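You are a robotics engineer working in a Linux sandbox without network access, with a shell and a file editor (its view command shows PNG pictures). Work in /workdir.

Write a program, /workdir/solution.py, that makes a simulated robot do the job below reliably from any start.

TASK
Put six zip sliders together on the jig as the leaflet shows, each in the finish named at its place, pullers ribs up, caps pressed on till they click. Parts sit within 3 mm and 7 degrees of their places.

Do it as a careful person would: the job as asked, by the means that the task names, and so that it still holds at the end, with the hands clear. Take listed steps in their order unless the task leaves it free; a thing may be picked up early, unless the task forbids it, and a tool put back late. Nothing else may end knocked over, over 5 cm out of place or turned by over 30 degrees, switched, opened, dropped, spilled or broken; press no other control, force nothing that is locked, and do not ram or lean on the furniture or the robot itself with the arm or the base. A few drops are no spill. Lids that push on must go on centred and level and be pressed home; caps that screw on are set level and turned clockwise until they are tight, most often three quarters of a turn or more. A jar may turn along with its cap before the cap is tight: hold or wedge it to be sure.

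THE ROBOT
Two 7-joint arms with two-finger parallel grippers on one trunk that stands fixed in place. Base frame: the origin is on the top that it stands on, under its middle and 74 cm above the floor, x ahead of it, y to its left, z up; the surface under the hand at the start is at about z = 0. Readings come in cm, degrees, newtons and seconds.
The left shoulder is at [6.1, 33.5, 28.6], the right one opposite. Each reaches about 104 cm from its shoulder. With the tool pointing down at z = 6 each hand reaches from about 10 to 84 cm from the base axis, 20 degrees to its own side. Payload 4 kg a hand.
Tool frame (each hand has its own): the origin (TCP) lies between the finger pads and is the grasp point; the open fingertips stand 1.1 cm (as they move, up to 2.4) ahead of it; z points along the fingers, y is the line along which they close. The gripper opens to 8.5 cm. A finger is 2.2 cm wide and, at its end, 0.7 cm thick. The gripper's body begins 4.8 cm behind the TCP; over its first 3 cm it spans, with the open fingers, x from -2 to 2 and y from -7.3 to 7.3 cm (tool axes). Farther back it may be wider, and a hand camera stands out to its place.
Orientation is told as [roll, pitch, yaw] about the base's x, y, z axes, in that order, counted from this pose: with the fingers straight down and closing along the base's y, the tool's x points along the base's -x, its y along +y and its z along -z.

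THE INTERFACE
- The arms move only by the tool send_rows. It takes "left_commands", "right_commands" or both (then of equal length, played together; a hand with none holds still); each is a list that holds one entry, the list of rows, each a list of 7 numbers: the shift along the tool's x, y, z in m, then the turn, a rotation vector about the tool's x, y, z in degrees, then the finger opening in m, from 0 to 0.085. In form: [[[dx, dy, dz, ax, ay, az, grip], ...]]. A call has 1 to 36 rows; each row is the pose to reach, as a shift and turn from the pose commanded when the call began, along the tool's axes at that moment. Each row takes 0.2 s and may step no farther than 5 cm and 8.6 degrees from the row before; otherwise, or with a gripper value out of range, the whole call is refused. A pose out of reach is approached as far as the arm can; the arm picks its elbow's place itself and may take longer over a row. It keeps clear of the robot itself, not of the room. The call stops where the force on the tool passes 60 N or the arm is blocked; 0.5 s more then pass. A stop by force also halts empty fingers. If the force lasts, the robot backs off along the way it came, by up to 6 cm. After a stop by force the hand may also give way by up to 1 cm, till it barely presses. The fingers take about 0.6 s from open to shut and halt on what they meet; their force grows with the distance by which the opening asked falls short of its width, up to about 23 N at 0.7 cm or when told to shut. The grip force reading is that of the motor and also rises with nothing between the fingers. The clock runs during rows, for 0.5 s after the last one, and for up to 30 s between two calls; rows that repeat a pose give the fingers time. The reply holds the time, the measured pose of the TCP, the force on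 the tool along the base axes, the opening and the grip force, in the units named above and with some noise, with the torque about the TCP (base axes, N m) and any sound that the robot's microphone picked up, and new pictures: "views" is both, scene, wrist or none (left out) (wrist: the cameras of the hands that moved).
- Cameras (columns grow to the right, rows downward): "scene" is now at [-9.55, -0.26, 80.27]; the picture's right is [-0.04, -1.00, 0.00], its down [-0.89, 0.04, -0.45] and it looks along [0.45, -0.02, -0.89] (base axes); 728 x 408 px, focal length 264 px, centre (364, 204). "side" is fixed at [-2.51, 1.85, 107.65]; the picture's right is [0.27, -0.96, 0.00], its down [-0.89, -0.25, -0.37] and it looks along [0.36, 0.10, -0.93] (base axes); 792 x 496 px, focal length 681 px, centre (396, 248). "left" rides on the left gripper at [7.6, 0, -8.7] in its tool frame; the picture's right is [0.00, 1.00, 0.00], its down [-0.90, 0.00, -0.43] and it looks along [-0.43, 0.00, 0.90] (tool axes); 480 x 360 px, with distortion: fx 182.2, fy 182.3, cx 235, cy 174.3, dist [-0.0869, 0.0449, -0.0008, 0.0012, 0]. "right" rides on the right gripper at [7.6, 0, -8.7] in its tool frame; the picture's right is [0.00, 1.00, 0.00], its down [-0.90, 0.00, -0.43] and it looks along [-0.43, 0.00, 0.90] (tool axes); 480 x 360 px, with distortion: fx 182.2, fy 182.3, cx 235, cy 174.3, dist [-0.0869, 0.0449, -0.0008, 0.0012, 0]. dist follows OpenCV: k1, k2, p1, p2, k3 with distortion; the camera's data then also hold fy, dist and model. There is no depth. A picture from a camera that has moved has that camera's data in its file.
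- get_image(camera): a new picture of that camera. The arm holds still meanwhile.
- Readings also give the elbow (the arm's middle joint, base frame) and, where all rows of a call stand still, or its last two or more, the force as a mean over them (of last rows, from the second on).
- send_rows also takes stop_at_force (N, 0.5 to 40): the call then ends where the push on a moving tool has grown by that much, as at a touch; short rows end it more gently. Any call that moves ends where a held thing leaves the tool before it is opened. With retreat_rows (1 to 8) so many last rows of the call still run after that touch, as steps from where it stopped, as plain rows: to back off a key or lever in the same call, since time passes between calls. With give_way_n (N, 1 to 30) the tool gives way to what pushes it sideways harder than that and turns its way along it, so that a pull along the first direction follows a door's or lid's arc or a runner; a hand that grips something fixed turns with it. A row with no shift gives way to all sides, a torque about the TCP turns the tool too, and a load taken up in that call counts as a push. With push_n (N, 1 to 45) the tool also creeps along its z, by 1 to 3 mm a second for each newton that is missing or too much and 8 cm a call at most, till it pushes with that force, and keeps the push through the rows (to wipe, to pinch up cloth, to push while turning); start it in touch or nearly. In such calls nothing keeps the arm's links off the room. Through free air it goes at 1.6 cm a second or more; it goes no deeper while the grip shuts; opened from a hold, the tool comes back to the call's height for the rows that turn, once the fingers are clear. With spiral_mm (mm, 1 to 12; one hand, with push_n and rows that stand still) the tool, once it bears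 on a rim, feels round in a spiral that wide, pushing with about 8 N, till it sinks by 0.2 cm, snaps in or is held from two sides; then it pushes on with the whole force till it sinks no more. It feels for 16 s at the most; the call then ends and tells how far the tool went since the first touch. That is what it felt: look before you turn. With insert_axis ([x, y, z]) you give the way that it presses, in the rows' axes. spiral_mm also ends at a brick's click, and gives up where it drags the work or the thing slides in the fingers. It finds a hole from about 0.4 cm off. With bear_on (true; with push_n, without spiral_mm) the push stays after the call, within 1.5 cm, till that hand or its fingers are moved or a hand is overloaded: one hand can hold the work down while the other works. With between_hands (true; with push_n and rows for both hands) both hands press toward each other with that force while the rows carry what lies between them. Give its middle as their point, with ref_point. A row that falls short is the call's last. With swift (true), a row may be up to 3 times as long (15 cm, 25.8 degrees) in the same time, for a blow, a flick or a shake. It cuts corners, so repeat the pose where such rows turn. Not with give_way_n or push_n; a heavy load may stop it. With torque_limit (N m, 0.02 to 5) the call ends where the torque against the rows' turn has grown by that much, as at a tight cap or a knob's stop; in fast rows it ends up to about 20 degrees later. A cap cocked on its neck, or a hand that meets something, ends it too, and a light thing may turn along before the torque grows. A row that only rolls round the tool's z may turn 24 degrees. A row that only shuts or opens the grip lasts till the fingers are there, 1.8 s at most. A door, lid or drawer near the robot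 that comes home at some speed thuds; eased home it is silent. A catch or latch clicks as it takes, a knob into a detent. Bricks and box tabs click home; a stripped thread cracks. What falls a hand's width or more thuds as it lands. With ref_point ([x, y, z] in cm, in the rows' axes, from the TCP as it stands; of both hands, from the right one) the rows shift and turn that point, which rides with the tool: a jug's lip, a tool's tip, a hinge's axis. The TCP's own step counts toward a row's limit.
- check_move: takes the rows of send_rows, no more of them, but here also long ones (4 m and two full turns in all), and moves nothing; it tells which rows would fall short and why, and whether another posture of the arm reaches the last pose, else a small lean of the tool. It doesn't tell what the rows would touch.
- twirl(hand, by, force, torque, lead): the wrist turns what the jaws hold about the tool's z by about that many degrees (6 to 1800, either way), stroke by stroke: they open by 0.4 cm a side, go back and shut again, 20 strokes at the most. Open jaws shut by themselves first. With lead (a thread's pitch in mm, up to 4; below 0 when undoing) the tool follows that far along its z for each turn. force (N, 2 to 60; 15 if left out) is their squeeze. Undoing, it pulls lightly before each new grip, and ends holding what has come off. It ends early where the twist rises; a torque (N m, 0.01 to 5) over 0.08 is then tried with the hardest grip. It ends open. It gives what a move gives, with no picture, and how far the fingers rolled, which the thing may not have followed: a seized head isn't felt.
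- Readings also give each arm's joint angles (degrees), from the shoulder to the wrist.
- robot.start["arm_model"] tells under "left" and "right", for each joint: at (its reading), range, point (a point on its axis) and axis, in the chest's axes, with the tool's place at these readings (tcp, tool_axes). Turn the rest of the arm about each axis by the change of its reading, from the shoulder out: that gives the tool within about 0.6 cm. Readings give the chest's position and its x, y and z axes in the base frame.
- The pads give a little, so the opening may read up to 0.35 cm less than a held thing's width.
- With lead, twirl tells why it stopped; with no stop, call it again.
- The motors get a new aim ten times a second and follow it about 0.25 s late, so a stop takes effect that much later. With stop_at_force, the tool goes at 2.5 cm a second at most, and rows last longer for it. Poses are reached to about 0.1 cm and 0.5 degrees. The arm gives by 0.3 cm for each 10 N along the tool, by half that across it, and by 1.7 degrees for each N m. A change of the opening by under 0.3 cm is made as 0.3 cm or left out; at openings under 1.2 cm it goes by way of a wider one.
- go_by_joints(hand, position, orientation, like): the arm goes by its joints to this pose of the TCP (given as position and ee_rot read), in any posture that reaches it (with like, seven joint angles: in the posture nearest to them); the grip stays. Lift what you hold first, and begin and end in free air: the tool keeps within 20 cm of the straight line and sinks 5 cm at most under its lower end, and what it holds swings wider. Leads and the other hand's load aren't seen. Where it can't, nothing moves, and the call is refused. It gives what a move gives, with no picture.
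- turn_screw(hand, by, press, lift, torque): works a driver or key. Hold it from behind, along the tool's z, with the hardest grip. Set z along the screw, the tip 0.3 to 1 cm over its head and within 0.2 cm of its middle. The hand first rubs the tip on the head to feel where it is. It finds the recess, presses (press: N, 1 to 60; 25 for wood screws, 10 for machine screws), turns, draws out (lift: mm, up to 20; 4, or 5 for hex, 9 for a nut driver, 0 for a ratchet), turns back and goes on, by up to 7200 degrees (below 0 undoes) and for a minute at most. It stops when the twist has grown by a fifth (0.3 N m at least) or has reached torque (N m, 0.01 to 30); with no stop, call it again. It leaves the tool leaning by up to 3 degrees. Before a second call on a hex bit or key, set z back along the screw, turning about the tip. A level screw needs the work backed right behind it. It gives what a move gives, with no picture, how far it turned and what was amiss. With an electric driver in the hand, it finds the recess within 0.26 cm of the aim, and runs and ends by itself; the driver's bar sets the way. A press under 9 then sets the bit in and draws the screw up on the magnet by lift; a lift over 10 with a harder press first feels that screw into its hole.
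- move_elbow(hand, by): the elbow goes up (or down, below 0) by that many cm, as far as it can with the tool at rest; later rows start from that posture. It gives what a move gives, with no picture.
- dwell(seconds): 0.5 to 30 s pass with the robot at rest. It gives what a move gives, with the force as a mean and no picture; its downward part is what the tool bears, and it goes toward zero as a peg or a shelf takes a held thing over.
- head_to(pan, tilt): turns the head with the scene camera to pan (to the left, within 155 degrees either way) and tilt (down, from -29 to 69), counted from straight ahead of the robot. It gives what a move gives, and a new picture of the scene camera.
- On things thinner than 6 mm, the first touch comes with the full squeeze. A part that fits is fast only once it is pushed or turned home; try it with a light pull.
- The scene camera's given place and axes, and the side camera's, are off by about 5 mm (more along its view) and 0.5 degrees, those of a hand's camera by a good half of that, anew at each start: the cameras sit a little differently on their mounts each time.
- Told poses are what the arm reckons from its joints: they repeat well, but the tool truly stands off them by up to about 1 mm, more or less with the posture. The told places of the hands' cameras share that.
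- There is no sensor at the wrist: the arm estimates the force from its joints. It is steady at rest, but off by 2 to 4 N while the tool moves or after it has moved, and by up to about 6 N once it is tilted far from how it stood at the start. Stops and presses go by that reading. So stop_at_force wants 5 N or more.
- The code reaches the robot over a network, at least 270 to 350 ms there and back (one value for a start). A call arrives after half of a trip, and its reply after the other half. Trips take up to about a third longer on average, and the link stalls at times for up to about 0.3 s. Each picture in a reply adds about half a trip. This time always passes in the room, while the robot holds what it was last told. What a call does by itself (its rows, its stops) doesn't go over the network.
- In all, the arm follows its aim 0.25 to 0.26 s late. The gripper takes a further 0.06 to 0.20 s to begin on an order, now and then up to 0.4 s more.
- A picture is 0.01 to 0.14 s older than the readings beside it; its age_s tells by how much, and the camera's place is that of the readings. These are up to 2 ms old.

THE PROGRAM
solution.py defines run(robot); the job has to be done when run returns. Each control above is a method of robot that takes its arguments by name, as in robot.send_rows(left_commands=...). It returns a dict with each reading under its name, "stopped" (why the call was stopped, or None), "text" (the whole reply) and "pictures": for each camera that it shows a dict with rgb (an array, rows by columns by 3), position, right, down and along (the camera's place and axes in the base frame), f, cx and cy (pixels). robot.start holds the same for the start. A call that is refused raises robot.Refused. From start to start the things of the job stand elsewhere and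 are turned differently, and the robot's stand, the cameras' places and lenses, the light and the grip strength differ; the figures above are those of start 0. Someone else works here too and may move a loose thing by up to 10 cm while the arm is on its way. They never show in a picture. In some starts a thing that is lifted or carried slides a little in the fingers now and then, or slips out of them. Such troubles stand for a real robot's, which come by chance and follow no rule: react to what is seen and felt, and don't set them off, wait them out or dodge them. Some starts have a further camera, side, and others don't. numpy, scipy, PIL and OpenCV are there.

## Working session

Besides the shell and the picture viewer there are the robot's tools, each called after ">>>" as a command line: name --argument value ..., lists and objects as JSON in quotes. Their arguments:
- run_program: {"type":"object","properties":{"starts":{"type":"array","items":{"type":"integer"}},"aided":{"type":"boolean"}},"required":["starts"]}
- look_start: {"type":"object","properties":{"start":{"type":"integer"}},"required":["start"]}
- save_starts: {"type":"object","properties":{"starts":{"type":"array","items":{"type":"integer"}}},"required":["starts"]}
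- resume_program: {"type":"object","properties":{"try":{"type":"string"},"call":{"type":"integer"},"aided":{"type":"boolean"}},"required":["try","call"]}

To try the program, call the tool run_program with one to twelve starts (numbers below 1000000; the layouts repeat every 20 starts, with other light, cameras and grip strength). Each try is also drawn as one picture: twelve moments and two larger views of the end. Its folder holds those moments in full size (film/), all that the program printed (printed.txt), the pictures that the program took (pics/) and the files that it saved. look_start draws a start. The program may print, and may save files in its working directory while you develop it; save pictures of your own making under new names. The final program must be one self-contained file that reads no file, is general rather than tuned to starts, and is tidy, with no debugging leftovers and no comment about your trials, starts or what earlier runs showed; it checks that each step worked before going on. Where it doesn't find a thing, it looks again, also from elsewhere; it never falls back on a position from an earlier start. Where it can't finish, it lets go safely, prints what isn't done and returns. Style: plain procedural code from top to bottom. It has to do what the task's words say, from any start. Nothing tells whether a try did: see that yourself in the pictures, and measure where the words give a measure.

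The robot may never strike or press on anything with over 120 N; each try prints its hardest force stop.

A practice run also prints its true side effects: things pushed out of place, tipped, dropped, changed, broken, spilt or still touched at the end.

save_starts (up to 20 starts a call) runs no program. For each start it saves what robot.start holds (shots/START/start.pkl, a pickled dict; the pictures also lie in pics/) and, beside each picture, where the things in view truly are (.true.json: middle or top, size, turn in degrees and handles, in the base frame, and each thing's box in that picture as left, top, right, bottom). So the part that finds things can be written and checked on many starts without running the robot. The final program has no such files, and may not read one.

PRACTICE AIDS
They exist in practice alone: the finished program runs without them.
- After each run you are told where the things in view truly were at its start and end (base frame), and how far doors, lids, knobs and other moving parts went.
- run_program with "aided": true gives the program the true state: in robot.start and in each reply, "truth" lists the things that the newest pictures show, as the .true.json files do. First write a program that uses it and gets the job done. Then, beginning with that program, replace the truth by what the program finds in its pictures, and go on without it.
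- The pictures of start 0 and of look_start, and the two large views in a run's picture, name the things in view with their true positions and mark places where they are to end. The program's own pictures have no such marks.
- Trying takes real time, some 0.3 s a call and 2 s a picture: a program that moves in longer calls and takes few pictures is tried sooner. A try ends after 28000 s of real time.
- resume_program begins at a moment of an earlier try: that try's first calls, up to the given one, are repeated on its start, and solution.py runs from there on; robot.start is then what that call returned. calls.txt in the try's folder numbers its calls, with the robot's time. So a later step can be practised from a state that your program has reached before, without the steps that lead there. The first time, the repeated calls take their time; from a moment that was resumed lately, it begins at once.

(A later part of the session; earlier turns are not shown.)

```bash
cd /workdir; cat src/a_head.py src/z_run.py; cat mkres.py build.py devlog.py
```

```text
"""Puts six zip sliders together on the jig, in the order that the leaflet shows.

Lengths are in cm and angles in degrees. A pose is a 4 x 4 matrix in the base frame.
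The jig's frame lies on its plate, at the holders' stops, with x along the holders.
The board's frame is where the jig's was at first; the plate can slide on the board.
A part's frame lies on its underside, with x the way it points on the jig.
"""
import math
from contextlib import suppress
from itertools import permutations, product
from types import SimpleNamespace

import cv2
import numpy as np
from scipy import ndimage
from scipy.spatial.transform import Rotation

HANDS = ("left", "right")
DOWN = np.diag([-1.0, 1.0, -1.0])
CAMERA_AT = np.array([7.6, 0.0, -8.7])
CAMERA_AXES = np.array([[0.0, 1.0, 0.0], [-0.9031, 0.0, -0.4294], [-0.4294, 0.0, 0.9031]]).T

BOARD_TOP, RAIL_TOP, PLATE_TOP = 0.9, 1.8, 1.9
BOARD = (-11.75, 17.2, -32.95, 32.95)
PLATE = (-8.95, 4.35, -17.05, 17.05)
RAILS = [(x - 0.28, x + 0.28, -14.9, 14.9) for x in (10.45, 13.85)]
HOLDER_YS = 5.6 * (2.5 - np.arange(6))
KINDS = ("body", "puller", "cap")
SEAT = {"body": (-1.75, 0.0, 0.0), "puller": (0.875, 0.0, 1.1), "cap": (-1.99, 0.0, 1.1)}
LABEL_X, LANE_X, RACK_X, WALL_Y = -8.05, -5.6, 11.9, -66.5
CELL = 0.05
TIME_ALLOWED = 3200


# ---------------------------------------------------------------- geometry

def frame(position=(0, 0, 0), axes=np.eye(3)):
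    pose = np.eye(4)
    pose[:3, :3], pose[:3, 3] = axes, position
    return pose


def turn(x=0.0, y=0.0, z=0.0):
    return Rotation.from_rotvec([x, y, z], degrees=True).as_matrix()


def apply(pose, points):
    return np.asarray(points, float) @ pose[:3, :3].T + pose[:3, 3]


def undo(pose, points):
    return (np.asarray(points, float) - pose[:3, 3]) @ pose[:3, :3]


def apply_all(poses, points):
    return poses[:, None, :3, 3] + points @ poses[:, :3, :3].transpose(0, 2, 1)


def shifted(pose, x=0.0, y=0.0, z=0.0):
    return frame((x, y, z)) @ pose


def unit(vectors):
    return vectors / np.maximum(np.linalg.norm(vectors, axis=-1, keepdims=True), 1e-9)


def wrap(angle):
    return (angle + 180.0) % 360.0 - 180.0


def heading(vector):
    return np.degrees(np.arctan2(vector[1], vector[0]))


def angle_between(a, b):
    return np.degrees(np.arccos(np.clip(np.dot(unit(np.asarray(a)), unit(np.asarray(b))), -1, 1)))


def apart(a, b):
    """Distance between two points, seen from above."""
    return np.hypot(a[0] - b[0], a[1] - b[1])


def box_corners(xs, ys, zs):
    return np.array(list(product(xs, ys, zs)), float)


# ---------------------------------------------------------------- shapes

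def rect(x0, x1, y0, y1):
    return np.array([(x0, y0), (x1, y0), (x1, y1), (x0, y1)], float)


def mirrored(half):
    half = np.array(half, float)
    return np.vstack([half * (1, -1), half[::-1]])


def along_line(a, b, spacing):
    count = max(1, round(np.linalg.norm(b - a) / spacing))
    return a + (np.arange(count)[:, None] + 0.5) / count * (b - a)


def inside(shape, points):
    cells = ((points - shape.low) / CELL).astype(int)
    return shape.filled.take(np.ravel_multi_index(tuple(np.moveaxis(cells, -1, 0)), shape.filled.shape, mode="clip"))


def solid(slabs, spacing=0.2):
    """A shape made of slabs (bottom, top, outline, holes...): its voxels and points along its edges."""
    blocks = [np.array([(x, y, z) for x, y in outline for z in (z0, z1)]) for z0, z1, outline, *_ in slabs]
    corners = np.vstack(blocks)
    low, high = corners.min(0), corners.max(0)
    shape = SimpleNamespace(low=low - 4 * CELL, middle=(low + high) / 2, size=high - low, blocks=blocks)
    shape.filled = np.zeros(np.ceil(shape.size / CELL + 8).astype(int), bool)
    edges = []
    for z0, z1, *rings in slabs:
        layer = np.zeros(4 * np.array(shape.filled.shape[:2]), np.uint8)
        cv2.fillPoly(layer, [np.round((ring - shape.low[:2])[:, ::-1] / CELL * 4).astype(np.int32) for ring in rings], 1)
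        first, last = np.round((np.array([z0, z1]) - shape.low[2]) / CELL).astype(int)
        shape.filled[layer[2::4, 2::4] > 0, first:last] = True
        for ring in rings:
            for before, a, b in zip(np.roll(ring, 1, 0), ring, np.roll(ring, -1, 0)):
                edges += [(np.append(a, z), np.append(b, z)) for z in (z0, z1)]
                if angle_between(a - before, b - a) > 60:
                    edges.append((np.append(a, z0), np.append(a, z1)))
    points, tangents = [], []
    for a, b in edges:
        line, tangent = along_line(a, b, spacing), unit(b - a)
        across = np.array([1.0, 0, 0]) if tangent[2] else np.cross(tangent, (0, 0, 1))
        around = [0.06 * (i * across + j * np.cross(tangent, across)) for i, j in product((-1, 1), repeat=2)]
        real = inside(shape, line[:, None] + around).sum(1) % 2 == 1
        points += list(line[real])
        tangents += [(b - a) / len(line)] * real.sum()
    shape.points, shape.tangents = np.array(points), np.array(tangents)
    return shape


def holder_slabs(y):
    return [(0.33, 0.77, rect(-2.25, 0.0, y - 0.6, y + 0.6)), (0.0, 0.77, rect(0.0, 2.2, y - 0.74, y + 0.74)),
            (0.0, 1.1, rect(2.2, 3.6, y - 1.2, y + 1.2)),
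            (1.1, 1.55, rect(2.2, 3.6, y - 1.2, y - 1.0)), (1.1, 1.55, rect(2.2, 3.6, y + 1.0, y + 1.2))]


BODY_OUTLINE = mirrored([(-1.7, 0.68), (-1.3, 1.04), (-0.9, 1.17), (-0.5, 1.12), (-0.1, 1.0), (0.3, 0.87), (1.7, 0.86)])
PULLER_OUTLINE = mirrored([(-3.0, 0.85), (2.4, 0.85), (2.75, 0.77), (3.0, 0.46)])
PULLER_WINDOW = rect(-2.73, -1.6, -0.595, 0.595)
CAP_OUTLINE = rect(-1.0, 1.0, -0.41, 0.41)
SHAPES = {
    "body": solid([(0.0, 0.27, BODY_OUTLINE), (0.84, 1.1, BODY_OUTLINE), (0.27, 0.84, rect(-1.62, -0.7, -0.31, 0.31)),
                   (0.27, 0.84, rect(0.31, 1.7, 0.72, 0.86)), (0.27, 0.84, rect(0.31, 1.7, -0.86, -0.72)),
                   (1.1, 1.6, rect(-1.08, -0.56, -0.245, 0.245)), (1.1, 1.6, rect(0.085, 0.605, -0.245, 0.245))]),
    "puller": solid([(0.0, 0.28, PULLER_OUTLINE, PULLER_WINDOW, rect(2.33, 2.56, -0.34, 0.34))]),
    "cap": solid([(0.65, 0.8, CAP_OUTLINE), (0.41, 0.65, CAP_OUTLINE, rect(-0.86, 0.86, -0.27, 0.27))]
                 + [(0.0, 0.41, rect(*xs, *ys)) for xs in ((-1.0, -0.31), (0.31, 1.0)) for ys in ((-0.41, -0.27), (0.27, 0.41))]
                 + [(0.0, 0.41, rect(*xs, -0.3, 0.3)) for xs in ((-1.0, -0.86), (0.86, 1.0))], 0.15),
}
HOLDERS = solid([slab for y in (-5.6, 0, 5.6) for slab in holder_slabs(y)], 0.25)
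JIG = solid([(-1.0, 0.0, rect(*PLATE))] + [slab for y in HOLDER_YS for slab in holder_slabs(y)], 0.35)


def tip_depth(opening):
    """How far the fingertips stand ahead of the TCP."""
    return np.sqrt(5.7 ** 2 - (opening / 2 - 0.63) ** 2) - 3.285


def wire(paths, spacing):
    """A shape that is only lines, and hides nothing."""
    lines = [along_line(a, b, spacing) for path in map(np.array, paths) for a, b in zip(path, path[1:])]
    return SimpleNamespace(points=np.vstack(lines), tangents=np.vstack([np.gradient(line, axis=0) for line in lines]),
                           middle=np.zeros(3), low=np.zeros(3), filled=np.zeros((1, 1, 1), bool))


OPEN_PADS = wire([np.array(path) * (1, side, 1) for side in (1, -1) for path in (
    [(-1.09, 4.26, -1.4), (-1.09, 4.26, 1.08), (0.85, 4.26, 1.08), (0.85, 5.07, 1.08), (0.85, 5.07, 0.4)],
    [(0.85, 4.56, 1.08), (0.85, 4.56, -2.41), (0.85, 5.07, -2.41)])], 0.15)
LEAFLET = wire([[(23.3, -21, 5.7), (19.2, -21, -1.2), (19.2, 21, -1.2), (23.3, 21, 5.7)]], 0.4)


# ---------------------------------------------------------------- the job

def begin(robot):
    job = SimpleNamespace(robot=robot, now=robot.start, jig=None, board=None, leaflet=None, held=None, fresh=None, look=None,
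                          parts=[], places=[], false=[], examined=[], failed_grips=[], rounds=0, clicked=False,
                          arm=robot.start["arm_model"], chest=robot.start["chest position"], wall=WALL_Y + 8.5,
                          aim={}, opening={}, shoulder={}, roll_sign={}, mount={}, lens={})
    for hand in HANDS:
        arm = job.arm[hand]
        job.aim[hand], job.opening[hand] = tool_pose(job, hand), 8.5
        job.shoulder[hand] = np.add(arm["point"][1], job.chest)
        job.roll_sign[hand] = -np.sign(np.dot(arm["axis"][6], arm["tool_axes"][2]))
    return job


def get_bearings(job):
    """Calibrates the hands' cameras, finds the jig and reads its labels; gives the views taken, or None."""
    for hand in HANDS:
        move(job, hand, [shifted(job.aim[hand], z=3)])
        park(job, hand)
    views = []
    for hand in HANDS:
        shots = []
        for pose in survey_poses(job, hand):
            travel(job, hand, pose, hold=3)
            move(job, hand, views="wrist")
            log_picture(job, hand)  #dev
            shots.append((job.now["pictures"][hand], tool_pose(job, hand)))
        job.mount[hand] = find_mount([picture for picture, _ in shots[:4]])
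        job.lens[hand] = make_view(shots[0][0], np.eye(4), job.mount[hand], 8.5)
        views += [make_view(picture, tool, job.mount[hand], 8.5) for picture, tool in shots]
    job.jig = find_jig(views)
    if job.jig is None:
        views += survey(job)
        job.jig = find_jig(views)
    if job.jig is None:
        return None
    job.board, job.leaflet, job.wall = job.jig, find_leaflet(job.jig, views), job.jig[1, 3] + WALL_Y
    note_supports(job)
    for ys in (HOLDER_YS[:3], HOLDER_YS[3:]):
        hand = HANDS[int(apply(job.jig, (0, ys[1], 0))[1] > 0)]
        close = [photograph(job, hand, job.jig @ hand_at((-9, ys[1] + y, 8), 180)) for y in (2.5, -2.5)]
        for y in ys:
            finish, lead = read_label(job.jig, close, y)
            if lead < 0.15:
                closer = look_at(job, apply(job.jig, (LABEL_X, y, 0)))
                finish, lead = max([(finish, lead), *(read_label(job.jig, [view], y) for view in closer)], key=lambda reading: reading[1])
            job.places.append(SimpleNamespace(y=y, holder=job.jig @ frame((0, y, 0)), finish=finish, parts={},
                                              tries=dict.fromkeys(KINDS, 0), cap_failures=0, hand=None))
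    return views


def assemble(job):
    views = get_bearings(job)
    if views is None:
        return
    take_stock(job, views)
    log_stock(job)  #dev
    steps = [(places, kind) for places in (job.places[:1], job.places[1:]) for kind in KINDS]
    while job.now["time"] < TIME_ALLOWED:
        todo = [(number, place, kind) for number, (places, kind) in enumerate(steps) for place in places
                if len(place.parts) == KINDS.index(kind) and place.tries[kind] < MOST_TRIES]
        if not todo:
            return
        _, place, kind = min(todo, key=lambda step: (step[0], step[1].tries[step[2]] // TRIES_IN_A_ROW))
        place.tries[kind], job.clicked = place.tries[kind] + 1, False
        work_on(job, place, kind)


def withdraw(job):
    """Puts down whatever is still held, and takes both hands clear."""
    for hand in HANDS:
        if job.held is not None and job.opening[hand] == 0 and width(job, hand) > 0.2:
            move(job, hand, [shifted(job.aim[hand], z=-held_pose(job, hand)[2, 3])], step=0.5, stop_at_force=6)
            let_go(job, hand, width(job, hand) + 1.0)
    for hand in HANDS:
        park(job, hand)


def run(robot):
    job = begin(robot)
    try:
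        assemble(job)
    except Exception as trouble:
        print("Stopped early:", repr(trouble))
        __import__("traceback").print_exc(file=__import__("sys").stdout)  #dev
    log_dump(job)  #dev
    withdraw(job)
    if not job.places:
        print("Not done: the jig wasn't found.")
    for number, place in enumerate(job.places, 1):
        for kind in KINDS:
            if kind not in place.parts:
                print(f"Not done: the {place.finish} {kind} at place {number} from the left.")
"""mkres.py RUN CALL [extra.py...] : builds solution.py that goes on from a saved state"""
import sys,base64,zlib,subprocess
from dv import *
job,L=load_state(sys.argv[1],call=int(sys.argv[2]))
d={k:v for k,v in vars(job).items() if k not in('now','rest','ground')}
d['lens']={h:SimpleNamespace(pose=v.pose,focal=v.focal,centre=v.centre,free=v.free) for h,v in job.lens.items()}
open('/tmp/res.py','w').write('''

import base64, zlib
def begin(robot):
    job = SimpleNamespace(**pickle.loads(zlib.decompress(base64.b64decode(%r))))
    job.robot, job.now = robot, robot.start
    upgrade(job)
    note_supports(job)
    return job
def upgrade(job): pass
def get_bearings(job): return []
_take_stock = take_stock
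def take_stock(job, views, doubts=()):
    if views: _take_stock(job, views, doubts)
'''%base64.b64encode(zlib.compress(pickle.dumps(d))))
subprocess.run(['python','build.py','/tmp/res.py']+sys.argv[3:])
import glob,sys
s=''.join(open(f).read() for f in sorted(glob.glob('/workdir/src/*.py')))
if 'final' in sys.argv: s=''.join(l for l in s.splitlines(True) if not l.rstrip().endswith('#dev'))
else:
    s+=open('/workdir/devlog.py').read()
    for f in sys.argv[1:]: s+=open(f).read()
open('/workdir/solution.py','w').write(s); compile(s,'solution.py','exec'); print(len(s.splitlines()),'lines')


import pickle, time
LOG, STATES, ARM = [], [], []
def _r(v, n=2): return np.round(np.asarray(v, float), n).tolist()
def _truth(job, kind, p):
    T = [t for t in job.now.get("truth") or [] if kind in t["name"] and apart(t["centre"], p) < 3]
    if not T: return ""
    t = min(T, key=lambda t: apart(t["centre"], p))
    return "T[%s %s y%d t%d]" % (t["name"][0], _r(np.subtract(t["centre"], p)), wrap(t["yaw"] + 90), t["tilt"])
def _pose(kind, pose): return "%s y%.0f t%.0f" % (_r(apply(pose, SHAPES[kind].middle)), heading(pose[:, 0]), angle_between(pose[:3, 2], (0, 0, 1)))
def log_call(job, hand, aim):
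    job.calls = getattr(job, "calls", 0) + 1
    t = job.now["text"]
    if job.now["stopped"] or "out of reach" in t or "leant" in t:
        print("  !! call", job.calls, hand, job.now[hand + "_position"], "aim", _r(aim[:3, 3], 1), str(job.now["stopped"])[:70], [l[:120] for l in t.split("\n") if "out of reach" in l or "leant" in l])
    elif "heard" in t or "snap" in t:
        print("  !! call", job.calls, [l[:120] for l in t.split("\n") if "heard" in l or "snap" in l])
    ARM.append((job.calls, hand, tool_pose(job, hand), job.now[hand + "_joint angles"], job.now[hand + "_elbow"], getattr(job, "rows", None))); job.rows = None
def log_picture(job, hand):
    LOG.append({})
    with open("log.pkl", "ab" if len(LOG) > 1 else "wb") as f:
        pickle.dump(dict(tag="c%d" % job.calls, hand=hand, tool=tool_pose(job, hand), width=width(job, hand), cam=job.now["pictures"][hand], truth=job.now.get("truth")), f)
def log_found(job, tag, spot, f):
    print(" ", tag, "p%d" % (len(LOG) - 1), _r(spot[:2], 1), f and "%s %s %s %s s%.1f tr%.1f %s %s %s" % (f.finish, f.kind, _pose(f.kind, f.pose), "flat" if f.flat else "LEAN", f.score, f.trust, _r(f.shares), _r(f.colour, 1) + ([] if np.isnan(f.ribs) else ["ribs", round(float(f.ribs), 1)]), _truth(job, f.kind, apply(f.pose, SHAPES[f.kind].middle))))
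def log_state(job, hand, tag, part):
    r = job.now
    print("  " + tag, "c%d" % job.calls, r[hand + "_position"], "F", r[hand + "_contact_force"], "w", width(job, hand), "SNAP" if "snap" in r["text"] else "")
def log_seat(job, place, f):
    rel = np.linalg.inv(seat_of(place, f.kind)) @ f.pose
    print("  seat p%d" % (len(LOG) - 1), f.kind, _r(rel[:3, 3]), _r(Rotation.from_matrix(rel[:3, :3]).as_rotvec(degrees=True), 1), "s%.1f" % f.score, _r(f.shares), _truth(job, f.kind, apply(f.pose, SHAPES[f.kind].middle)))
def log_hand(job, hand, part, pose, f):
    rel = np.linalg.inv(pose) @ f.pose
    LOG[-1]["held"] = (part.kind, pose)
    print("  in hand p%d" % (len(LOG) - 1), _r(rel[:3, 3]), _r(Rotation.from_matrix(rel[:3, :3]).as_rotvec(degrees=True), 1), "s%.1f" % f.score, _r(f.shares), _truth(job, part.kind, apply(pose, SHAPES[part.kind].middle)))
def log_plan(job, part, plan, place):
    job.mark = job.calls
    STATES.append((job.calls, pickle.dumps({k: v for k, v in vars(job).items() if k not in ("robot", "now", "look", "lens", "rest", "ground", "fresh", "arm")})))
    print("PLAN t%d c%d" % (job.now["time"], job.calls), [p is place for p in job.places].index(True), part.finish, part.kind, *[part.ribs] * (part.kind == "puller" and part.ribs != "up"), _pose(part.kind, part.pose), plan and "%s w%.1f o%.1f cost %.1f lean %.0f %s" % (plan.hand, plan.width, plan.opening, plan.cost, angle_between(plan.pose[:3, 2], (0, 0, -1)),
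          "FIT" if plan.stop is None else "stop " + _pose(part.kind, plan.stop @ np.linalg.inv(plan.grip))))
def log_stock(job):
    print("jig", _r(job.jig[:3, 3]), "leaflet", _r(undo(job.jig, job.leaflet[:3, 3]), 1), [p.finish[0] for p in job.places], "t", job.now["time"], "missing", missing(job), len(job.parts))
def log_dump(job):
    print("END t", job.now["time"], "calls", job.calls, "pictures", len(LOG), "cpu %.0f" % time.process_time(), "MB", __import__("resource").getrusage(0).ru_maxrss // 1000)
    pickle.dump(dict(tag="job", jig=job.jig, mount=job.mount, shoulder=job.shoulder, states=STATES, arm=ARM, model=job.robot.start.get("arm_model")), open("log.pkl", "ab"))
```

```bash
cd /workdir; cat src/e_move.py; cat src/f_stock.py
```

```text
# ---------------------------------------------------------------- moving the arms

CLEAR_HEIGHT = 5.2
PLAIN_POSTURE = [-19, 17, 0, 105, 0, 58, 0]
HAND_BALLS = np.array([(0, 0, z, 4.6) for z in (-9.5, -14, -19, -25, -31)] + [(7.6, 0, -9.5, 2.8), (6, 0, -13.5, 2.8)]
                      + [(x, side * y, z, radius) for side in (-1, 1)
                         for x, y, z, radius in ((0, 1.5, 0, 1.6), (0, 4.2, -2, 1.6), (0, 5.2, -5.5, 2.1), (4, 2, -17.5, 4))])


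def hand_at(position, yaw, pitch=0.0):
    """A tool pose: fingers down, turned by yaw, with the camera's side raised by pitch."""
    return frame(position, turn(z=yaw) @ turn(y=pitch) @ DOWN)


def tool_pose(job, hand):
    axes = Rotation.from_euler("xyz", job.now[hand + "_ee_rot"], degrees=True).as_matrix() @ DOWN
    return frame(job.now[hand + "_position"], axes)


def yaw_and_lean(pose):
    axis = np.cross([0, 0, -1], pose[:3, 2])
    lean = unit(axis) * angle_between(pose[:3, 2], (0, 0, -1))
    return heading((turn(*-lean) @ pose[:3, :3] @ DOWN)[:, 0]), lean


def wrist_rolls(job, hand, poses):
    """How far the wrist is rolled from the middle of its range at each pose."""
    x, z = poses[:, :3, 0], poses[:, :3, 2]
    out = poses[:, :3, 3] - 31 * z - job.shoulder[hand]
    return wrap(heading((x + z * x[:, 2:] / (1 - z[:, 2:])).T) - heading(out.T))


def room(job, hand, poses):
    """Least clearance at each pose: from the robot's columns, the leaflet, the wall, the ends of the arm's reach,
    and the postures with the upper arm upright, in which the shoulder's joints wind up."""
    centres, radii = apply_all(poses, HAND_BALLS[:, :3]), HAND_BALLS[:, 3]
    wrist = (poses[:, :3, 3] - 31 * poses[:, :3, 2] - job.shoulder[hand]).T
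    reach, outward = np.linalg.norm(wrist, axis=0), np.sign(job.shoulder[hand][1]) * poses[:, 1, 3]
    upright = np.hypot(np.hypot(*wrist[:2]) - 6.5, wrist[2] - 41.6) - 31.4
    gaps = [reach - 25.0, 71.5 - reach, upright, 30 + outward, 57 - outward, (centres[..., 1] - radii - job.wall - 2).min(1)]
    for (x, y, _), radius in [(shoulder, 5.5) for shoulder in job.shoulder.values()] + [((0, 0, 0), 8.0)]:
        gaps.append((np.hypot(centres[..., 0] - x, centres[..., 1] - y) - radii - radius).min(1))
    if job.leaflet is not None:
        x, y, z = np.moveaxis(undo(job.leaflet, centres), -1, 0)
        gaps.append((np.maximum.reduce([0.858 * (19.1 - x) + 0.513 * (z + 1.2), np.abs(y) - 22, z - 26]) - radii).min(1))
        gaps.append((26 - x).min(1))
    return np.min(gaps, axis=0)


def strain(job, hand, poses):
    """How awkward each pose is for an arm: about 0 if easy, over 100 if it can't be done."""
    rolls, gaps = np.abs(wrist_rolls(job, hand, poses)), room(job, hand, poses)
    leans = np.degrees(np.arccos(np.clip(-poses[:, 2, 2], -1, 1)))
    return (leans / 12 + (rolls / 100) ** 3 + np.maximum(2.5 - gaps, 0)
            + 100 * (gaps < 0.5) + 100 * (rolls > 140))


def path(job, hand, goals, step=4.5):
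    """Poses, one for each row, through the goals; the hand turns the way that its wrist has room for."""
    at, joints = job.aim[hand], job.now[hand + "_joint angles"]
    felt = job.roll_sign[hand] * (joints[4] + joints[6])
    roll = felt + wrap(wrist_rolls(job, hand, at[None])[0] - felt)
    poses = []
    for goal in goals:
        (yaw, lean), (goal_yaw, goal_lean) = yaw_and_lean(at), yaw_and_lean(goal)
        by, goal_roll = wrap(goal_yaw - yaw), wrist_rolls(job, hand, goal[None])[0]
        if abs(by) > 30:
            by = goal_roll - roll + wrap(by - goal_roll + roll)
        roll += by + wrap(goal_roll - roll - by)
        shift = goal[:3, 3] - at[:3, 3]
        count = math.ceil(max(np.linalg.norm(shift) / step, (abs(by) + np.linalg.norm(goal_lean - lean)) / 7.5) - 1e-3)
        for share in np.linspace(0, 1, max(count, 1) + 1)[1:]:
            axes = turn(*(lean + share * (goal_lean - lean))) @ turn(z=yaw + share * by) @ DOWN
            poses.append(frame(at[:3, 3] + share * shift, axes))
        at = goal
    return poses


def elbow_path(job, hand, poses):
    """Where the elbow goes as the arm follows these poses with the least turning of its joints."""
    arm, angles, elbows = job.arm[hand], np.array(job.now[hand + "_joint angles"]), []
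    for goal in np.repeat(poses, 2, axis=0):
        link, joints = frame(job.chest), []
        for point, axis, by in zip(np.array(arm["point"]), np.array(arm["axis"]), angles - arm["at"]):
            joints.append((apply(link, point), link[:3, :3] @ axis))
            link = link @ frame(point, turn(*(axis * by))) @ frame(-point)
        tool, (points, axes) = link @ frame(arm["tcp"], np.transpose(arm["tool_axes"])), np.transpose(joints, (1, 0, 2))
        miss = [*(goal - tool)[:3, 3], *Rotation.from_matrix(goal[:3, :3] @ tool[:3, :3].T).as_rotvec()]
        angles = angles + np.degrees(np.linalg.pinv(np.hstack([np.cross(axes, tool[:3, 3] - points), axes]).T, 1e-3) @ miss)
        elbows.append(points[3])
    return np.array(elbows[1::2])


def raise_elbow(job, hand):
    print("  elbow", hand, job.now[hand + "_joint angles"], job.now[hand + "_elbow"])  #dev
    with suppress(job.robot.Refused):
        job.now = job.robot.move_elbow(hand=hand, by=25)
        log_call(job, hand, job.aim[hand])  #dev
    print("  elbow now", job.now[hand + "_joint angles"], job.now[hand + "_elbow"])  #dev


def rows_clear_of_wall(job, hand, poses):
    """How many of these poses the arm can follow before its elbow swings out near the wall on the right."""
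    if hand == "left" or len(poses) < 4:
        return len(poses)
    near = elbow_path(job, hand, poses)[:, 1] < min(job.wall + 9, job.now["right_elbow"][1] - 1)
    return near.argmax() if near.any() else len(poses)


def move(job, hand, goals=(), opening=None, hold=0, step=4.5, touching=False, **options):
    """Takes a hand through the goals; gives False if it was stopped on the way.

    A hand that ends up touching nothing is then taken to be where it reads, which corrects its next move.
    """
    if opening is not None:
        job.opening[hand] = opening
    poses = path(job, hand, goals, step) or [job.aim[hand]]
    poses += poses[-1:] * hold
    while poses:
        count = rows_clear_of_wall(job, hand, poses[:22])
        if count < min(len(poses), 3):
            raise_elbow(job, hand)
            count = max(rows_clear_of_wall(job, hand, poses[:22]), 2)
        now, poses = poses[:count], poses[count:]
        rows = [[*pose[:3, 3] / 100, *Rotation.from_matrix(pose[:3, :3]).as_rotvec(degrees=True), job.opening[hand] / 100]
                for pose in np.linalg.inv(job.aim[hand]) @ np.array(now)]
        extras = {name: value for name, value in options.items() if name != "views" or not poses}
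        job.now = job.robot.send_rows(**{hand + "_commands": [np.array(rows).tolist()]}, **extras)
        job.rows = np.array(now, np.float32)  #dev
        log_call(job, hand, now[-1])  #dev
        job.clicked |= "snap" in job.now["text"]
        short = np.abs(tool_pose(job, hand) - now[-1])
        stopped = bool(job.now["stopped"]) or ("out of reach" in job.now["text"] and (short[:3, 3].max() > 0.4 or short[:3, :3].max() > 0.05))
        job.aim[hand] = now[-1] if (poses or touching) and not stopped else tool_pose(job, hand)
        if stopped:
            return False
    return True


def raised(job, hand, pose):
    """The pose, lifted if need be till the fingers and what they hold pass over everything on the table."""
    points = box_corners((-1.1, 1.1), (-2.5, 2.5), [2.4])
    if job.held is not None:
        points = np.vstack([points, apply(np.linalg.inv(job.held.grip), SHAPES[job.held.kind].points)])
    return shifted(pose, z=max(0.0, CLEAR_HEIGHT - apply(pose, points)[:, 2].min()))


def route(job, hand, goal):
    """Goals that lead up, across and down to a pose, round the robot's columns and the leaflet."""
    first, last = raised(job, hand, job.aim[hand]), raised(job, hand, goal)
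    side = np.sign(job.shoulder[hand][1])
    stops = [(x, side * y, z) for z in (8, 16) for x, y in ((36, 26), (34, 12), (30, 0), (40, 38), (28, 12))]
    ways = [[]] + [[frame(stop, end[:3, :3])] for stop in stops for end in (last, first)]
    ways += [[frame(stop, first[:3, :3]), frame(stop, last[:3, :3])] for stop in stops]
    need, gaps = min(0.8, *room(job, hand, np.array([first, last]))) - 0.05, []
    for way in ways:
        gaps.append(room(job, hand, np.array([first] + path(job, hand, [first, *way, last]))).min())
        if gaps[-1] > need:
            break
    return [first, *ways[np.argmax(gaps)], last, goal]


def wound_up(job, hand):
    joints = job.now[hand + "_joint angles"]
    return joints[1] < 0 or abs(joints[2]) > 55


def park(job, hand):
    """Takes a hand out of the other's way, and its arm to a plain posture."""
    side = np.sign(job.shoulder[hand][1])
    place, yaw = (42, side * 45, 22), wrap(180 + side * 20)

    def away():
        return np.linalg.norm(job.aim[hand][:3, 3] - place) > 3

    for _ in range(2):
        if away():
            move(job, hand, route(job, hand, hand_at(place, yaw)))
    if away():
        move(job, hand, [shifted(job.aim[hand], z=8)])
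    if away() or wound_up(job, hand):
        print("  by joints", hand, job.now[hand + "_joint angles"])  #dev
        with suppress(job.robot.Refused):
            job.now = job.robot.go_by_joints(hand=hand, position=list(map(float, place)), orientation=[0, 0, float(yaw)], like=PLAIN_POSTURE)
            log_call(job, hand, hand_at(place, yaw))  #dev
            job.aim[hand] = tool_pose(job, hand)


def travel(job, hand, goal, opening=None, **options):
    """Takes a hand to a pose in free air, with the other one out of its way."""
    park(job, HANDS[hand == "left"])
    clear = raised(job, hand, job.aim[hand])
    if clear[2, 3] > job.aim[hand][2, 3] + 1.0 and (opening not in (None, job.opening[hand]) or wound_up(job, hand)):
        move(job, hand, [clear])
    if wound_up(job, hand):
        raise_elbow(job, hand)
    if wound_up(job, hand) and job.held is None:
        park(job, hand)
    return move(job, hand, route(job, hand, goal), opening, **options)


def width(job, hand):
    return job.now[hand + "_grip_width"]


def photograph(job, hand, goal=None, opening=None):
    """A view from a pose of the hand, or from where it is."""
    if goal is None or not travel(job, hand, goal, opening, hold=3, views="wrist"):
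        move(job, hand, hold=2, views="wrist")
    log_picture(job, hand)  #dev
    return make_view(job.now["pictures"][hand], tool_pose(job, hand), job.mount[hand], width(job, hand))


def lookouts(job, hand, point, height, slant):
    """Three poses from which the camera sees a point from three sides, and how awkward they are."""
    across, sets = unit(np.cross((0, 0, 1), point - job.shoulder[hand])), []
    slants = np.pad(np.vstack([(0, 0), 0.3 * COMPASS, 0.6 * COMPASS]), ((0, 0), (0, 1)))
    for lean, yaw in product((0, 12, 24, 36), range(0, 360, 20)):
        axes = turn(*(across * lean)) @ turn(z=yaw) @ DOWN
        above = raised(job, hand, frame(point + (0, 0, height) - axes @ CAMERA_AT, axes))
        sets.append(np.tile(above, (len(slants), 3, 1, 1)))
        sets[-1][..., :3, 3] += height * (slants[:, None] + np.array([(0.07, -0.33, 0), (0.07, 0.33, 0), (-0.44, 0, 0)]) @ turn(z=yaw).T)
    poses, lens = np.reshape(sets, (-1, 4, 4)), job.lens[hand]
    around = apply_all(np.linalg.inv(poses), point + box_corners((-1.7, 0, 1.7), (-1.7, 0, 1.7), [0]))
    costs = strain(job, hand, poses) + 30 * (sample(lens.free, project(lens, around)) < 0.9).mean(1)
    costs += 0.004 * np.abs(wrist_rolls(job, hand, poses) - wrist_rolls(job, hand, job.aim[hand][None]))
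    costs = costs.reshape(len(sets), -1, 3).mean(2) + 8 * np.linalg.norm(slants - slant, axis=1)
    return poses.reshape(-1, 3, 4, 4)[costs.argmin()], costs.min()


def survey_poses(job, hand):
    side = np.sign(job.shoulder[hand][1])
    stations = ((39, 41, 21, 0), (31, 39, 11, 80), (29, 15, 14, 50), (18, 9, 11, 30), (42, 21, 19, -10))
    return [hand_at((x, side * y, z), 180 + side * yaw) for x, y, z, yaw in stations]


def survey(job):
    """Views of the whole table."""
    return [photograph(job, hand, pose, 8.5) for hand in HANDS for pose in survey_poses(job, hand)]


def follow_jig(job, views, point):
    """Checks in close views of a point on the jig that it stands where it did, and finds it anew if not."""
    found = fit_jig(job.jig, views)
    print("  jig share", np.round(found.shares, 2)) if np.mean(found.shares) < 0.55 else None  #dev
    pose = found.pose if np.mean(found.shares) > 0.42 else find_jig(survey(job))
    if pose is not None and (apart(apply(pose, undo(job.jig, point)), point) > 0.4 or angle_between(pose[:3, 0], job.jig[:3, 0]) > 2):
        note_jig(job, pose)


def look_at(job, point, hand=None, height=14.5, slant=0.0):
    """Three views of a point, by the given hand or else the one that does it best; fewer if there is no room for them."""
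    point = np.array([point[0], point[1], job.rest[cells_of(job, np.array(point))] + 0.8])
    x, y, _ = undo(job.jig, point)
    hand = hand or HANDS[int(y < -15.5 * (x > 7))]
    choices = [(*lookouts(job, side, point, above, slant), side, above) for side in HANDS for above in {height, 14.5}]
    poses, _, hand, _ = min(choices, key=lambda choice: choice[1] + 4 * (choice[2] != hand) + 6 * (choice[3] != height))
    poses = [pose for pose in poses if room(job, hand, pose[None])[0] > 0.2]
    job.look = SimpleNamespace(hand=hand, views=[photograph(job, hand, pose, 8.5) for pose in poses])
    if poses and -8 < x < 5 and abs(y) < 18:
        follow_jig(job, job.look.views, point)
    return job.look.views


# ---------------------------------------------------------------- keeping track of the parts

def missing(job):
    """The kinds and finishes of which too few parts are known."""
    finishes = [place.finish for place in job.places]
    return {(kind, finish) for kind in KINDS for finish in finishes
            if sum(part.kind == kind and part.finish == finish for part in job.parts) < finishes.count(finish)}


def from_known_parts(job, spot):
    return min([apart(apply(part.pose, SHAPES[part.kind].points).T, spot).min() for part in job.parts], default=9.0)


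def add_part(job, found, hand):
    """Notes a part that was found; if it is at all doubtful, only one that is missing and hasn't proved false before."""
    likely = (found.kind, found.finish) in missing(job) and all(apart(middle_of(found), spot) > 0.8 for spot in job.false)
    if (likely or found.trust > 1.25) and not overlaps(job, found, None):
        job.parts.append(SimpleNamespace(kind=found.kind, finish=found.finish, pose=found.pose, flat=found.flat, trust=found.trust,
                                         ribs="up" if found.ribs >= 1 else None, hand=hand, seated=False, confirmed=False,
                                         regrip=False, failures=0, misses=0))


def examine(job, spots, margin, looks):
    """Looks closely at spots that lie a margin off the known parts, till no part is missing; gives the doubtful finds."""
    def open_question(spot):
        return missing(job) and from_known_parts(job, spot) >= margin and job.now["time"] < TIME_ALLOWED

    doubts = []
    for _ in range(looks):
        spots = list(filter(open_question, spots))
        if not spots:
            break
        views, again = look_at(job, spots[0]), []
        for spot in filter(open_question, [spot for spot in spots if apart(spot, spots[0]) < 4.5]):
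            kinds = [kind for kind in KINDS if any(kind == other for other, _ in missing(job))
                     and (kind != "puller" or margin < 0.5 or abs(undo(job.jig, spot)[1]) < 18)]
            found = identify(job, spot, views, kinds)
            if found and found.trust < 1.6 and apart(middle_of(found), spot) > 0.8:
                found = max(found, identify(job, middle_of(found), views, kinds) or found, key=lambda found: found.score)
            log_found(job, "examine", spot, found)  #dev
            job.examined.append(spot)
            if found and found.trust >= 1:
                add_part(job, found, job.look.hand)
            elif found:
                doubts.append(found)
                if apart(middle_of(found), spots[0]) > 2.5:
                    again.append(middle_of(found))
        spots = again + [spot for spot in spots if apart(spot, spots[0]) >= 4.5]
    return doubts


def take_stock(job, views, doubts=()):
    """Looks for the missing parts: at the plainest spots in these views, then at faint ones and on the jig, where they
    don't stand out. Each round prefers spots that weren't examined yet, and takes more doubtful finds as its last resort."""
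    spots = find_spots(job, views)
    plain = sorted((spot for strength, spot in spots if strength > 0.012), key=lambda spot: -spot[1])
    doubts = [*doubts, *examine(job, plain, 0.9, 30)]
    if job.rounds:
        spots += [(0.006, spot) for spot in apply(job.jig, box_corners((LABEL_X, -2.5, 0.3, 3.1), np.arange(-16.8, 16.9, 2.8), [0]))]
    spots.sort(key=lambda spot: -spot[0] * 0.3 ** sum(apart(spot[1], other) < 1 for other in job.examined))
    doubts += examine(job, [spot for _, spot in spots], 0.35, 12 if job.rounds else 6)
    for found in sorted(doubts, key=lambda found: -found.trust):
        if found.trust > 0.85 - 0.1 * job.rounds:
            add_part(job, found, None)
    job.rounds += 1


def lose(job, part, spot):
    """Gives up a part's known pose and looks for it: around a spot, then everywhere."""
    job.parts = [other for other in job.parts if other is not part]
    print("lost", part.finish, part.kind, np.round(spot, 1).tolist())  #dev
    if not missing(job):
        return
    spots = [(strength * (1.2 - apart(near, spot) / 13), near) for strength, near in find_spots(job, look_at(job, spot, height=22))]
    doubts = examine(job, [near for strength, near in sorted(spots, key=lambda pair: -pair[0]) if strength > 0.005], 0.45, 3)
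    doubts += examine(job, [spot + (x, y, 0) for x, y in [(0, 0), *2.6 * COMPASS]], 0.0, 1)
    if missing(job):
        take_stock(job, survey(job), doubts)


def update(job, part, found):
    part.pose, part.flat, part.trust, part.ribs = found.pose, found.flat, found.trust, "up" if found.ribs >= 1 else None
    part.finish = found.finish if found.trust >= 1.3 else part.finish
    part.hand, job.fresh = job.look.hand, part


def look_again(job, part, hand=None, views=None):
    """Measures afresh how a loose part lies; gives False if it isn't there any more."""
    views = views or look_at(job, middle_of(part), hand)
    found = identify(job, middle_of(part), views, [part.kind], part)
    log_found(job, "again", middle_of(part), found)  #dev
    if not found or (found.finish != part.finish and found.trust < 1.3):
        lose(job, part, middle_of(part))
        return False
    update(job, part, found)
    return True


def look_for_ribs(job, part):
    """Looks along a puller from its tail, where ribs show best, to learn which way up it lies."""
    views = look_at(job, middle_of(part), slant=0.6 * part.pose[:3, 0])
    if look_again(job, part, views=views) and part.ribs is None:
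        part.ribs = "down" if ribs_show(part.pose, views) < 1 else "up"
```

```bash
cd /workdir; grep -n -B14 -A22 "call 522" runs/026_start89/printed.txt | cut -c1-220; echo ------; grep -n -B10 -A12 "call 487" runs/028_start124/printed.txt | cut -c1-220; echo -----; grep -n -B10 -A12 "call 437" runs/028_start126/printed.txt | cut -c1-220
```

```text
199-  put down c494 [22.24, 9.67, 4.87] F [0.3, 0.1, 1.4] w 2.12 
200-  again p224 [22.2, 9.6] gold cap [22.26, 9.8, 2.31] y-0 t0 flat s3.2 tr1.8 [0.61, 0.81, 0.72] [1.5, -0.3] T[g [-0.06, 0.0, -0.01] y-180 t0]
201-PLAN t1312 c499 0 gold cap [22.26, 9.8, 2.31] y-0 t0 right w0.9 o2.5 cost 0.6 lean 0 FIT
202-  holder [0.08 0.01 0.  ] [0.51 0.6  0.54]
203-  seat p227 body [-0.04, -0.01, 0.0] [-0.0, -0.0, 0.8] s5.9 [0.75, 0.79, 0.7] T[g [-0.05, 0.02, 0.0] y1 t0]
204-  seat p227 puller [-0.06, -0.08, 0.27] [1.2, 2.5, -1.3] s10.2 [0.71, 0.68, 0.62] T[b [-0.02, -0.01, -0.21] y2 t0]
205-  check 0.04 [0.7]
206-  shut c506 [22.29, 9.93, 4.61] F [-0.7, 1.1, 0.2] w 0.92 
207-  set (0, 0) 0.22 c512 [25.87, 12.46, 5.92] F [-0.2, -0.6, 5.5] w 0.92 
208-  press 0.30: 0.13 c517 [25.81, 12.52, 6.34] F [-0.2, -0.3, 7.4] w 0.0 
209-  press 0.70: 0.11 c518 [25.81, 12.54, 6.32] F [-1.3, -3.0, 15.2] w 0.0 
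210-  press 0.95: 0.10 c519 [25.81, 12.55, 6.31] F [-1.8, -4.5, 19.2] w 0.0 
211-  press 1.20: 0.09 c520 [25.82, 12.55, 6.3] F [-2.7, -6.5, 25.0] w 0.0 
212-  press 1.50: 0.08 c521 [25.82, 12.55, 6.29] F [-3.5, -8.3, 30.9] w 0.0 
213:  !! call 522 ['heard: snap']
214-PLAN t1359 c522 1 black body [26.64, 37.28, 0.78] y-98 t0 left w3.4 o5.0 cost 16.1 lean 10 stop [22.18, 6.88, 2.74] y-60 t0
215-  check 0.08 [0.82]
216-  shut c527 [27.27, 37.21, 2.54] F [0.1, 0.5, 0.8] w 3.4 
217-  put down c531 [22.71, 7.23, 4.5] F [-2.7, -0.8, -0.9] w 3.4 
218-  again p232 [22.2, 6.9] black body [22.08, 6.89, 2.67] y-60 t0 flat s7.8 tr2.6 [0.78, 0.66, 0.7] [-0.1, -0.8] T[b [0.02, 0.01, 0.03] y-60 t0]
219-PLAN t1395 c536 1 black body [22.08, 6.89, 2.67] y-60 t0 left w1.7 o2.8 cost 7.1 lean 0 stop [22.18, 6.88, 2.74] y0 t0
220-  check 0.08 [0.69]
221-  shut c540 [22.84, 5.57, 4.47] F [-2.1, -1.5, 1.0] w 1.76 
222-  put down c543 [23.69, 6.85, 4.46] F [0.6, -0.6, -0.4] w 1.76 
223-  again p236 [22.2, 6.8] black body [22.16, 6.8, 2.67] y-0 t0 flat s8.3 tr2.7 [0.64, 0.68, 0.72] [-0.1, -0.8] T[b [0.04, -0.0, 0.03] y0 t0]
224-PLAN t1425 c548 1 black body [22.16, 6.8, 2.67] y-0 t0 left w1.7 o3.3 cost 0.3 lean 0 FIT
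225-  holder [-0.01  0.01  0.  ] [0.51 0.72 0.56]
226-  check 0.05 [0.69]
227-  shut c552 [23.58, 6.8, 4.46] F [-1.7, -2.2, -1.5] w 1.72 
228-  lined up c553 [23.62, 6.85, 4.46] F [-2.2, -2.0, 1.0] w 1.72 
229-  slid short -0.04 c554 [27.48, 6.9, 4.47] F [-6.4, -1.7, 2.8] w 1.72 
230-  seat p240 body [0.03, 0.02, 0.0] [0.0, -0.0, -0.7] s6.5 [0.71, 0.49, 0.54] T[b [-0.05, -0.01, 0.0] y0 t0]
231-  holder [0.03 0.04 0.  ] [0.57 0.47 0.66]
232-PLAN t1454 c560 2 silver body [20.99, 20.25, 1.69] y-43 t0 right w1.7 o3.3 cost 8.1 lean 0 stop [22.19, 1.28, 2.74] y0 t0
233-  check 0.11 [0.63]
234-  shut c565 [22.19, 19.24, 3.52] F [0.5, -0.6, 0.9] w 1.76 
235-  STRESS drop silver body [21.06, 18.66, 4.91] y-39 t0
------
203-  press 0.70: 0.01 c458 [30.87, -9.38, 6.22] F [-2.1, 0.8, 18.6] w 0.0 SNAP
204-PLAN t1188 c459 4 silver cap [20.74, -22.77, 0.93] y154 t41 left w0.9 o2.5 cost 16.9 lean 11 stop [27.17, -14.95, 2.54] y-180 t12
205-  check 0.04 [0.65]
206-  shut c465 [20.25, -22.82, 3.45] F [-1.0, 1.7, 3.1] w 0.96 
207-  put down c468 [28.02, -15.01, 4.92] F [-2.5, 1.7, 2.9] w 0.96 
208-  again p191 [27.2, -15.0] silver cap [27.32, -15.0, 2.27] y178 t0 flat s3.5 tr2.0 [0.59, 0.63, 0.62] [-0.0, 0.3] 
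209-PLAN t1222 c473 4 silver cap [27.32, -15.0, 2.27] y178 t0 left w0.9 o2.5 cost 1.8 lean 0 FIT
210-  check 0.06 [0.7]
211-  shut c478 [27.31, -15.09, 4.51] F [-2.1, 1.6, 2.8] w 0.93 
212-  set (0, 0) 0.12 c485 [30.86, -14.84, 5.76] F [-0.5, -0.1, 3.0] w 0.93 
213:  !! call 487 ['heard: snap']
214-  press 0.30: 0.12 c490 [30.88, -14.88, 6.33] F [-2.0, 4.4, 12.5] w 0.0 
215-  press 0.70: 0.10 c491 [30.88, -14.89, 6.31] F [-2.1, 6.5, 19.4] w 0.0 
216-  press 0.95: 0.10 c492 [30.89, -14.9, 6.31] F [-2.8, 7.8, 23.2] w 0.0 
217-  press 1.20: 0.09 c493 [30.9, -14.91, 6.3] F [-3.5, 8.9, 26.8] w 0.0 
218-  press 1.50: 0.08 c494 [30.9, -14.92, 6.29] F [-4.4, 10.8, 32.1] w 0.0 
219-PLAN t1267 c495 5 gold cap [45.08, -31.85, 1.3] y159 t0 right w0.9 o2.5 cost 6.6 lean 0 stop [27.18, -17.75, 2.34] y-180 t0
220-  check 0.06 [0.68]
221-  shut c500 [45.08, -31.87, 3.52] F [-0.9, 0.2, 1.6] w 0.93 
222-  put down c505 [27.1, -17.75, 4.51] F [-1.2, 0.0, 0.2] w 0.93 
223-  again p196 [27.1, -17.8] gold cap [27.11, -17.74, 2.32] y-1 t0 flat s2.6 tr1.5 [0.79, 0.63, 0.62] [1.2, -0.3] T[g [-0.01, 0.04, -0.02] y0 t0]
224-PLAN t1309 c510 5 gold cap [27.11, -17.74, 2.32] y-1 t0 right w0.9 o2.5 cost 0.3 lean 0 FIT
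225-  holder [ 0.03 -0.06 -0.  ] [0.35 0.38 0.31]
-----
184-  check 0.07 [0.75]
185-  shut c411 [33.14, -26.5, 3.52] F [0.3, 0.8, 3.5] w 0.92 
186-  set (0, 0) 0.42 c417 [30.78, 2.01, 6.04] F [-2.5, 0.6, 8.7] w 0.92 
187-  press 0.30: 0.14 c422 [30.87, 2.01, 6.35] F [-1.2, 1.1, 12.6] w 0.0 
188-  !! call 423 ['heard: snap']
189-  press 0.70: 0.03 c423 [30.86, 2.01, 6.24] F [-2.3, -1.6, 16.8] w 0.0 SNAP
190-PLAN t1111 c424 2 silver cap [27.46, -26.03, 1.3] y124 t0 left w0.9 o2.5 cost 2.9 lean 0 FIT
191-  check 0.1 [0.62]
192-  shut c429 [27.5, -26.08, 3.55] F [1.2, 0.2, 2.0] w 0.92 
193-  set (0, 0) 0.09 c435 [30.69, -3.63, 5.74] F [-0.5, -1.1, 1.9] w 0.92 
194:  !! call 437 ['heard: snap']
195-  press 0.30: 0.16 c440 [30.78, -3.73, 6.37] F [0.2, 1.4, 9.7] w 0.0 
196-  press 0.70: 0.14 c441 [30.8, -3.76, 6.35] F [-0.9, 4.1, 18.6] w 0.0 
197-  press 0.95: 0.13 c442 [30.81, -3.76, 6.34] F [-1.8, 3.9, 22.6] w 0.0 
198-  press 1.20: 0.12 c443 [30.83, -3.77, 6.33] F [-2.7, 5.5, 29.1] w 0.0 
199-  press 1.50: 0.09 c444 [30.85, -3.77, 6.3] F [-2.7, 6.6, 35.1] w 0.0 
200-PLAN t1154 c445 3 black cap [16.55, -37.01, 0.4] y157 t0 right w0.9 o2.5 cost 20.8 lean 30 stop [27.21, -9.3, 2.34] y-180 t0
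201-PLAN t1154 c445 4 silver cap [33.92, -40.66, 0.39] y156 t0 right w2.1 o3.2 cost 19.2 lean 0 stop [27.22, -12.1, 2.34] y-30 t0
202-  check 0.05 [0.57]
203-  shut c451 [33.54, -41.48, 2.62] F [-2.3, -0.3, 2.5] w 2.11 
204-  put down c455 [27.68, -11.24, 4.52] F [-1.3, 3.5, 2.3] w 2.11 
205-  again p189 [27.2, -12.0] silver cap [27.24, -12.03, 2.31] y150 t0 flat s3.2 tr1.8 [0.72, 0.48, 0.54] [0.0, 0.4] T[s [-0.04, -0.07, -0.01] y151 t0]
206-PLAN t1194 c460 4 silver cap [27.24, -12.03, 2.31] y150 t0 right w0.9 o2.5 cost 1.2 lean 0 FIT
```

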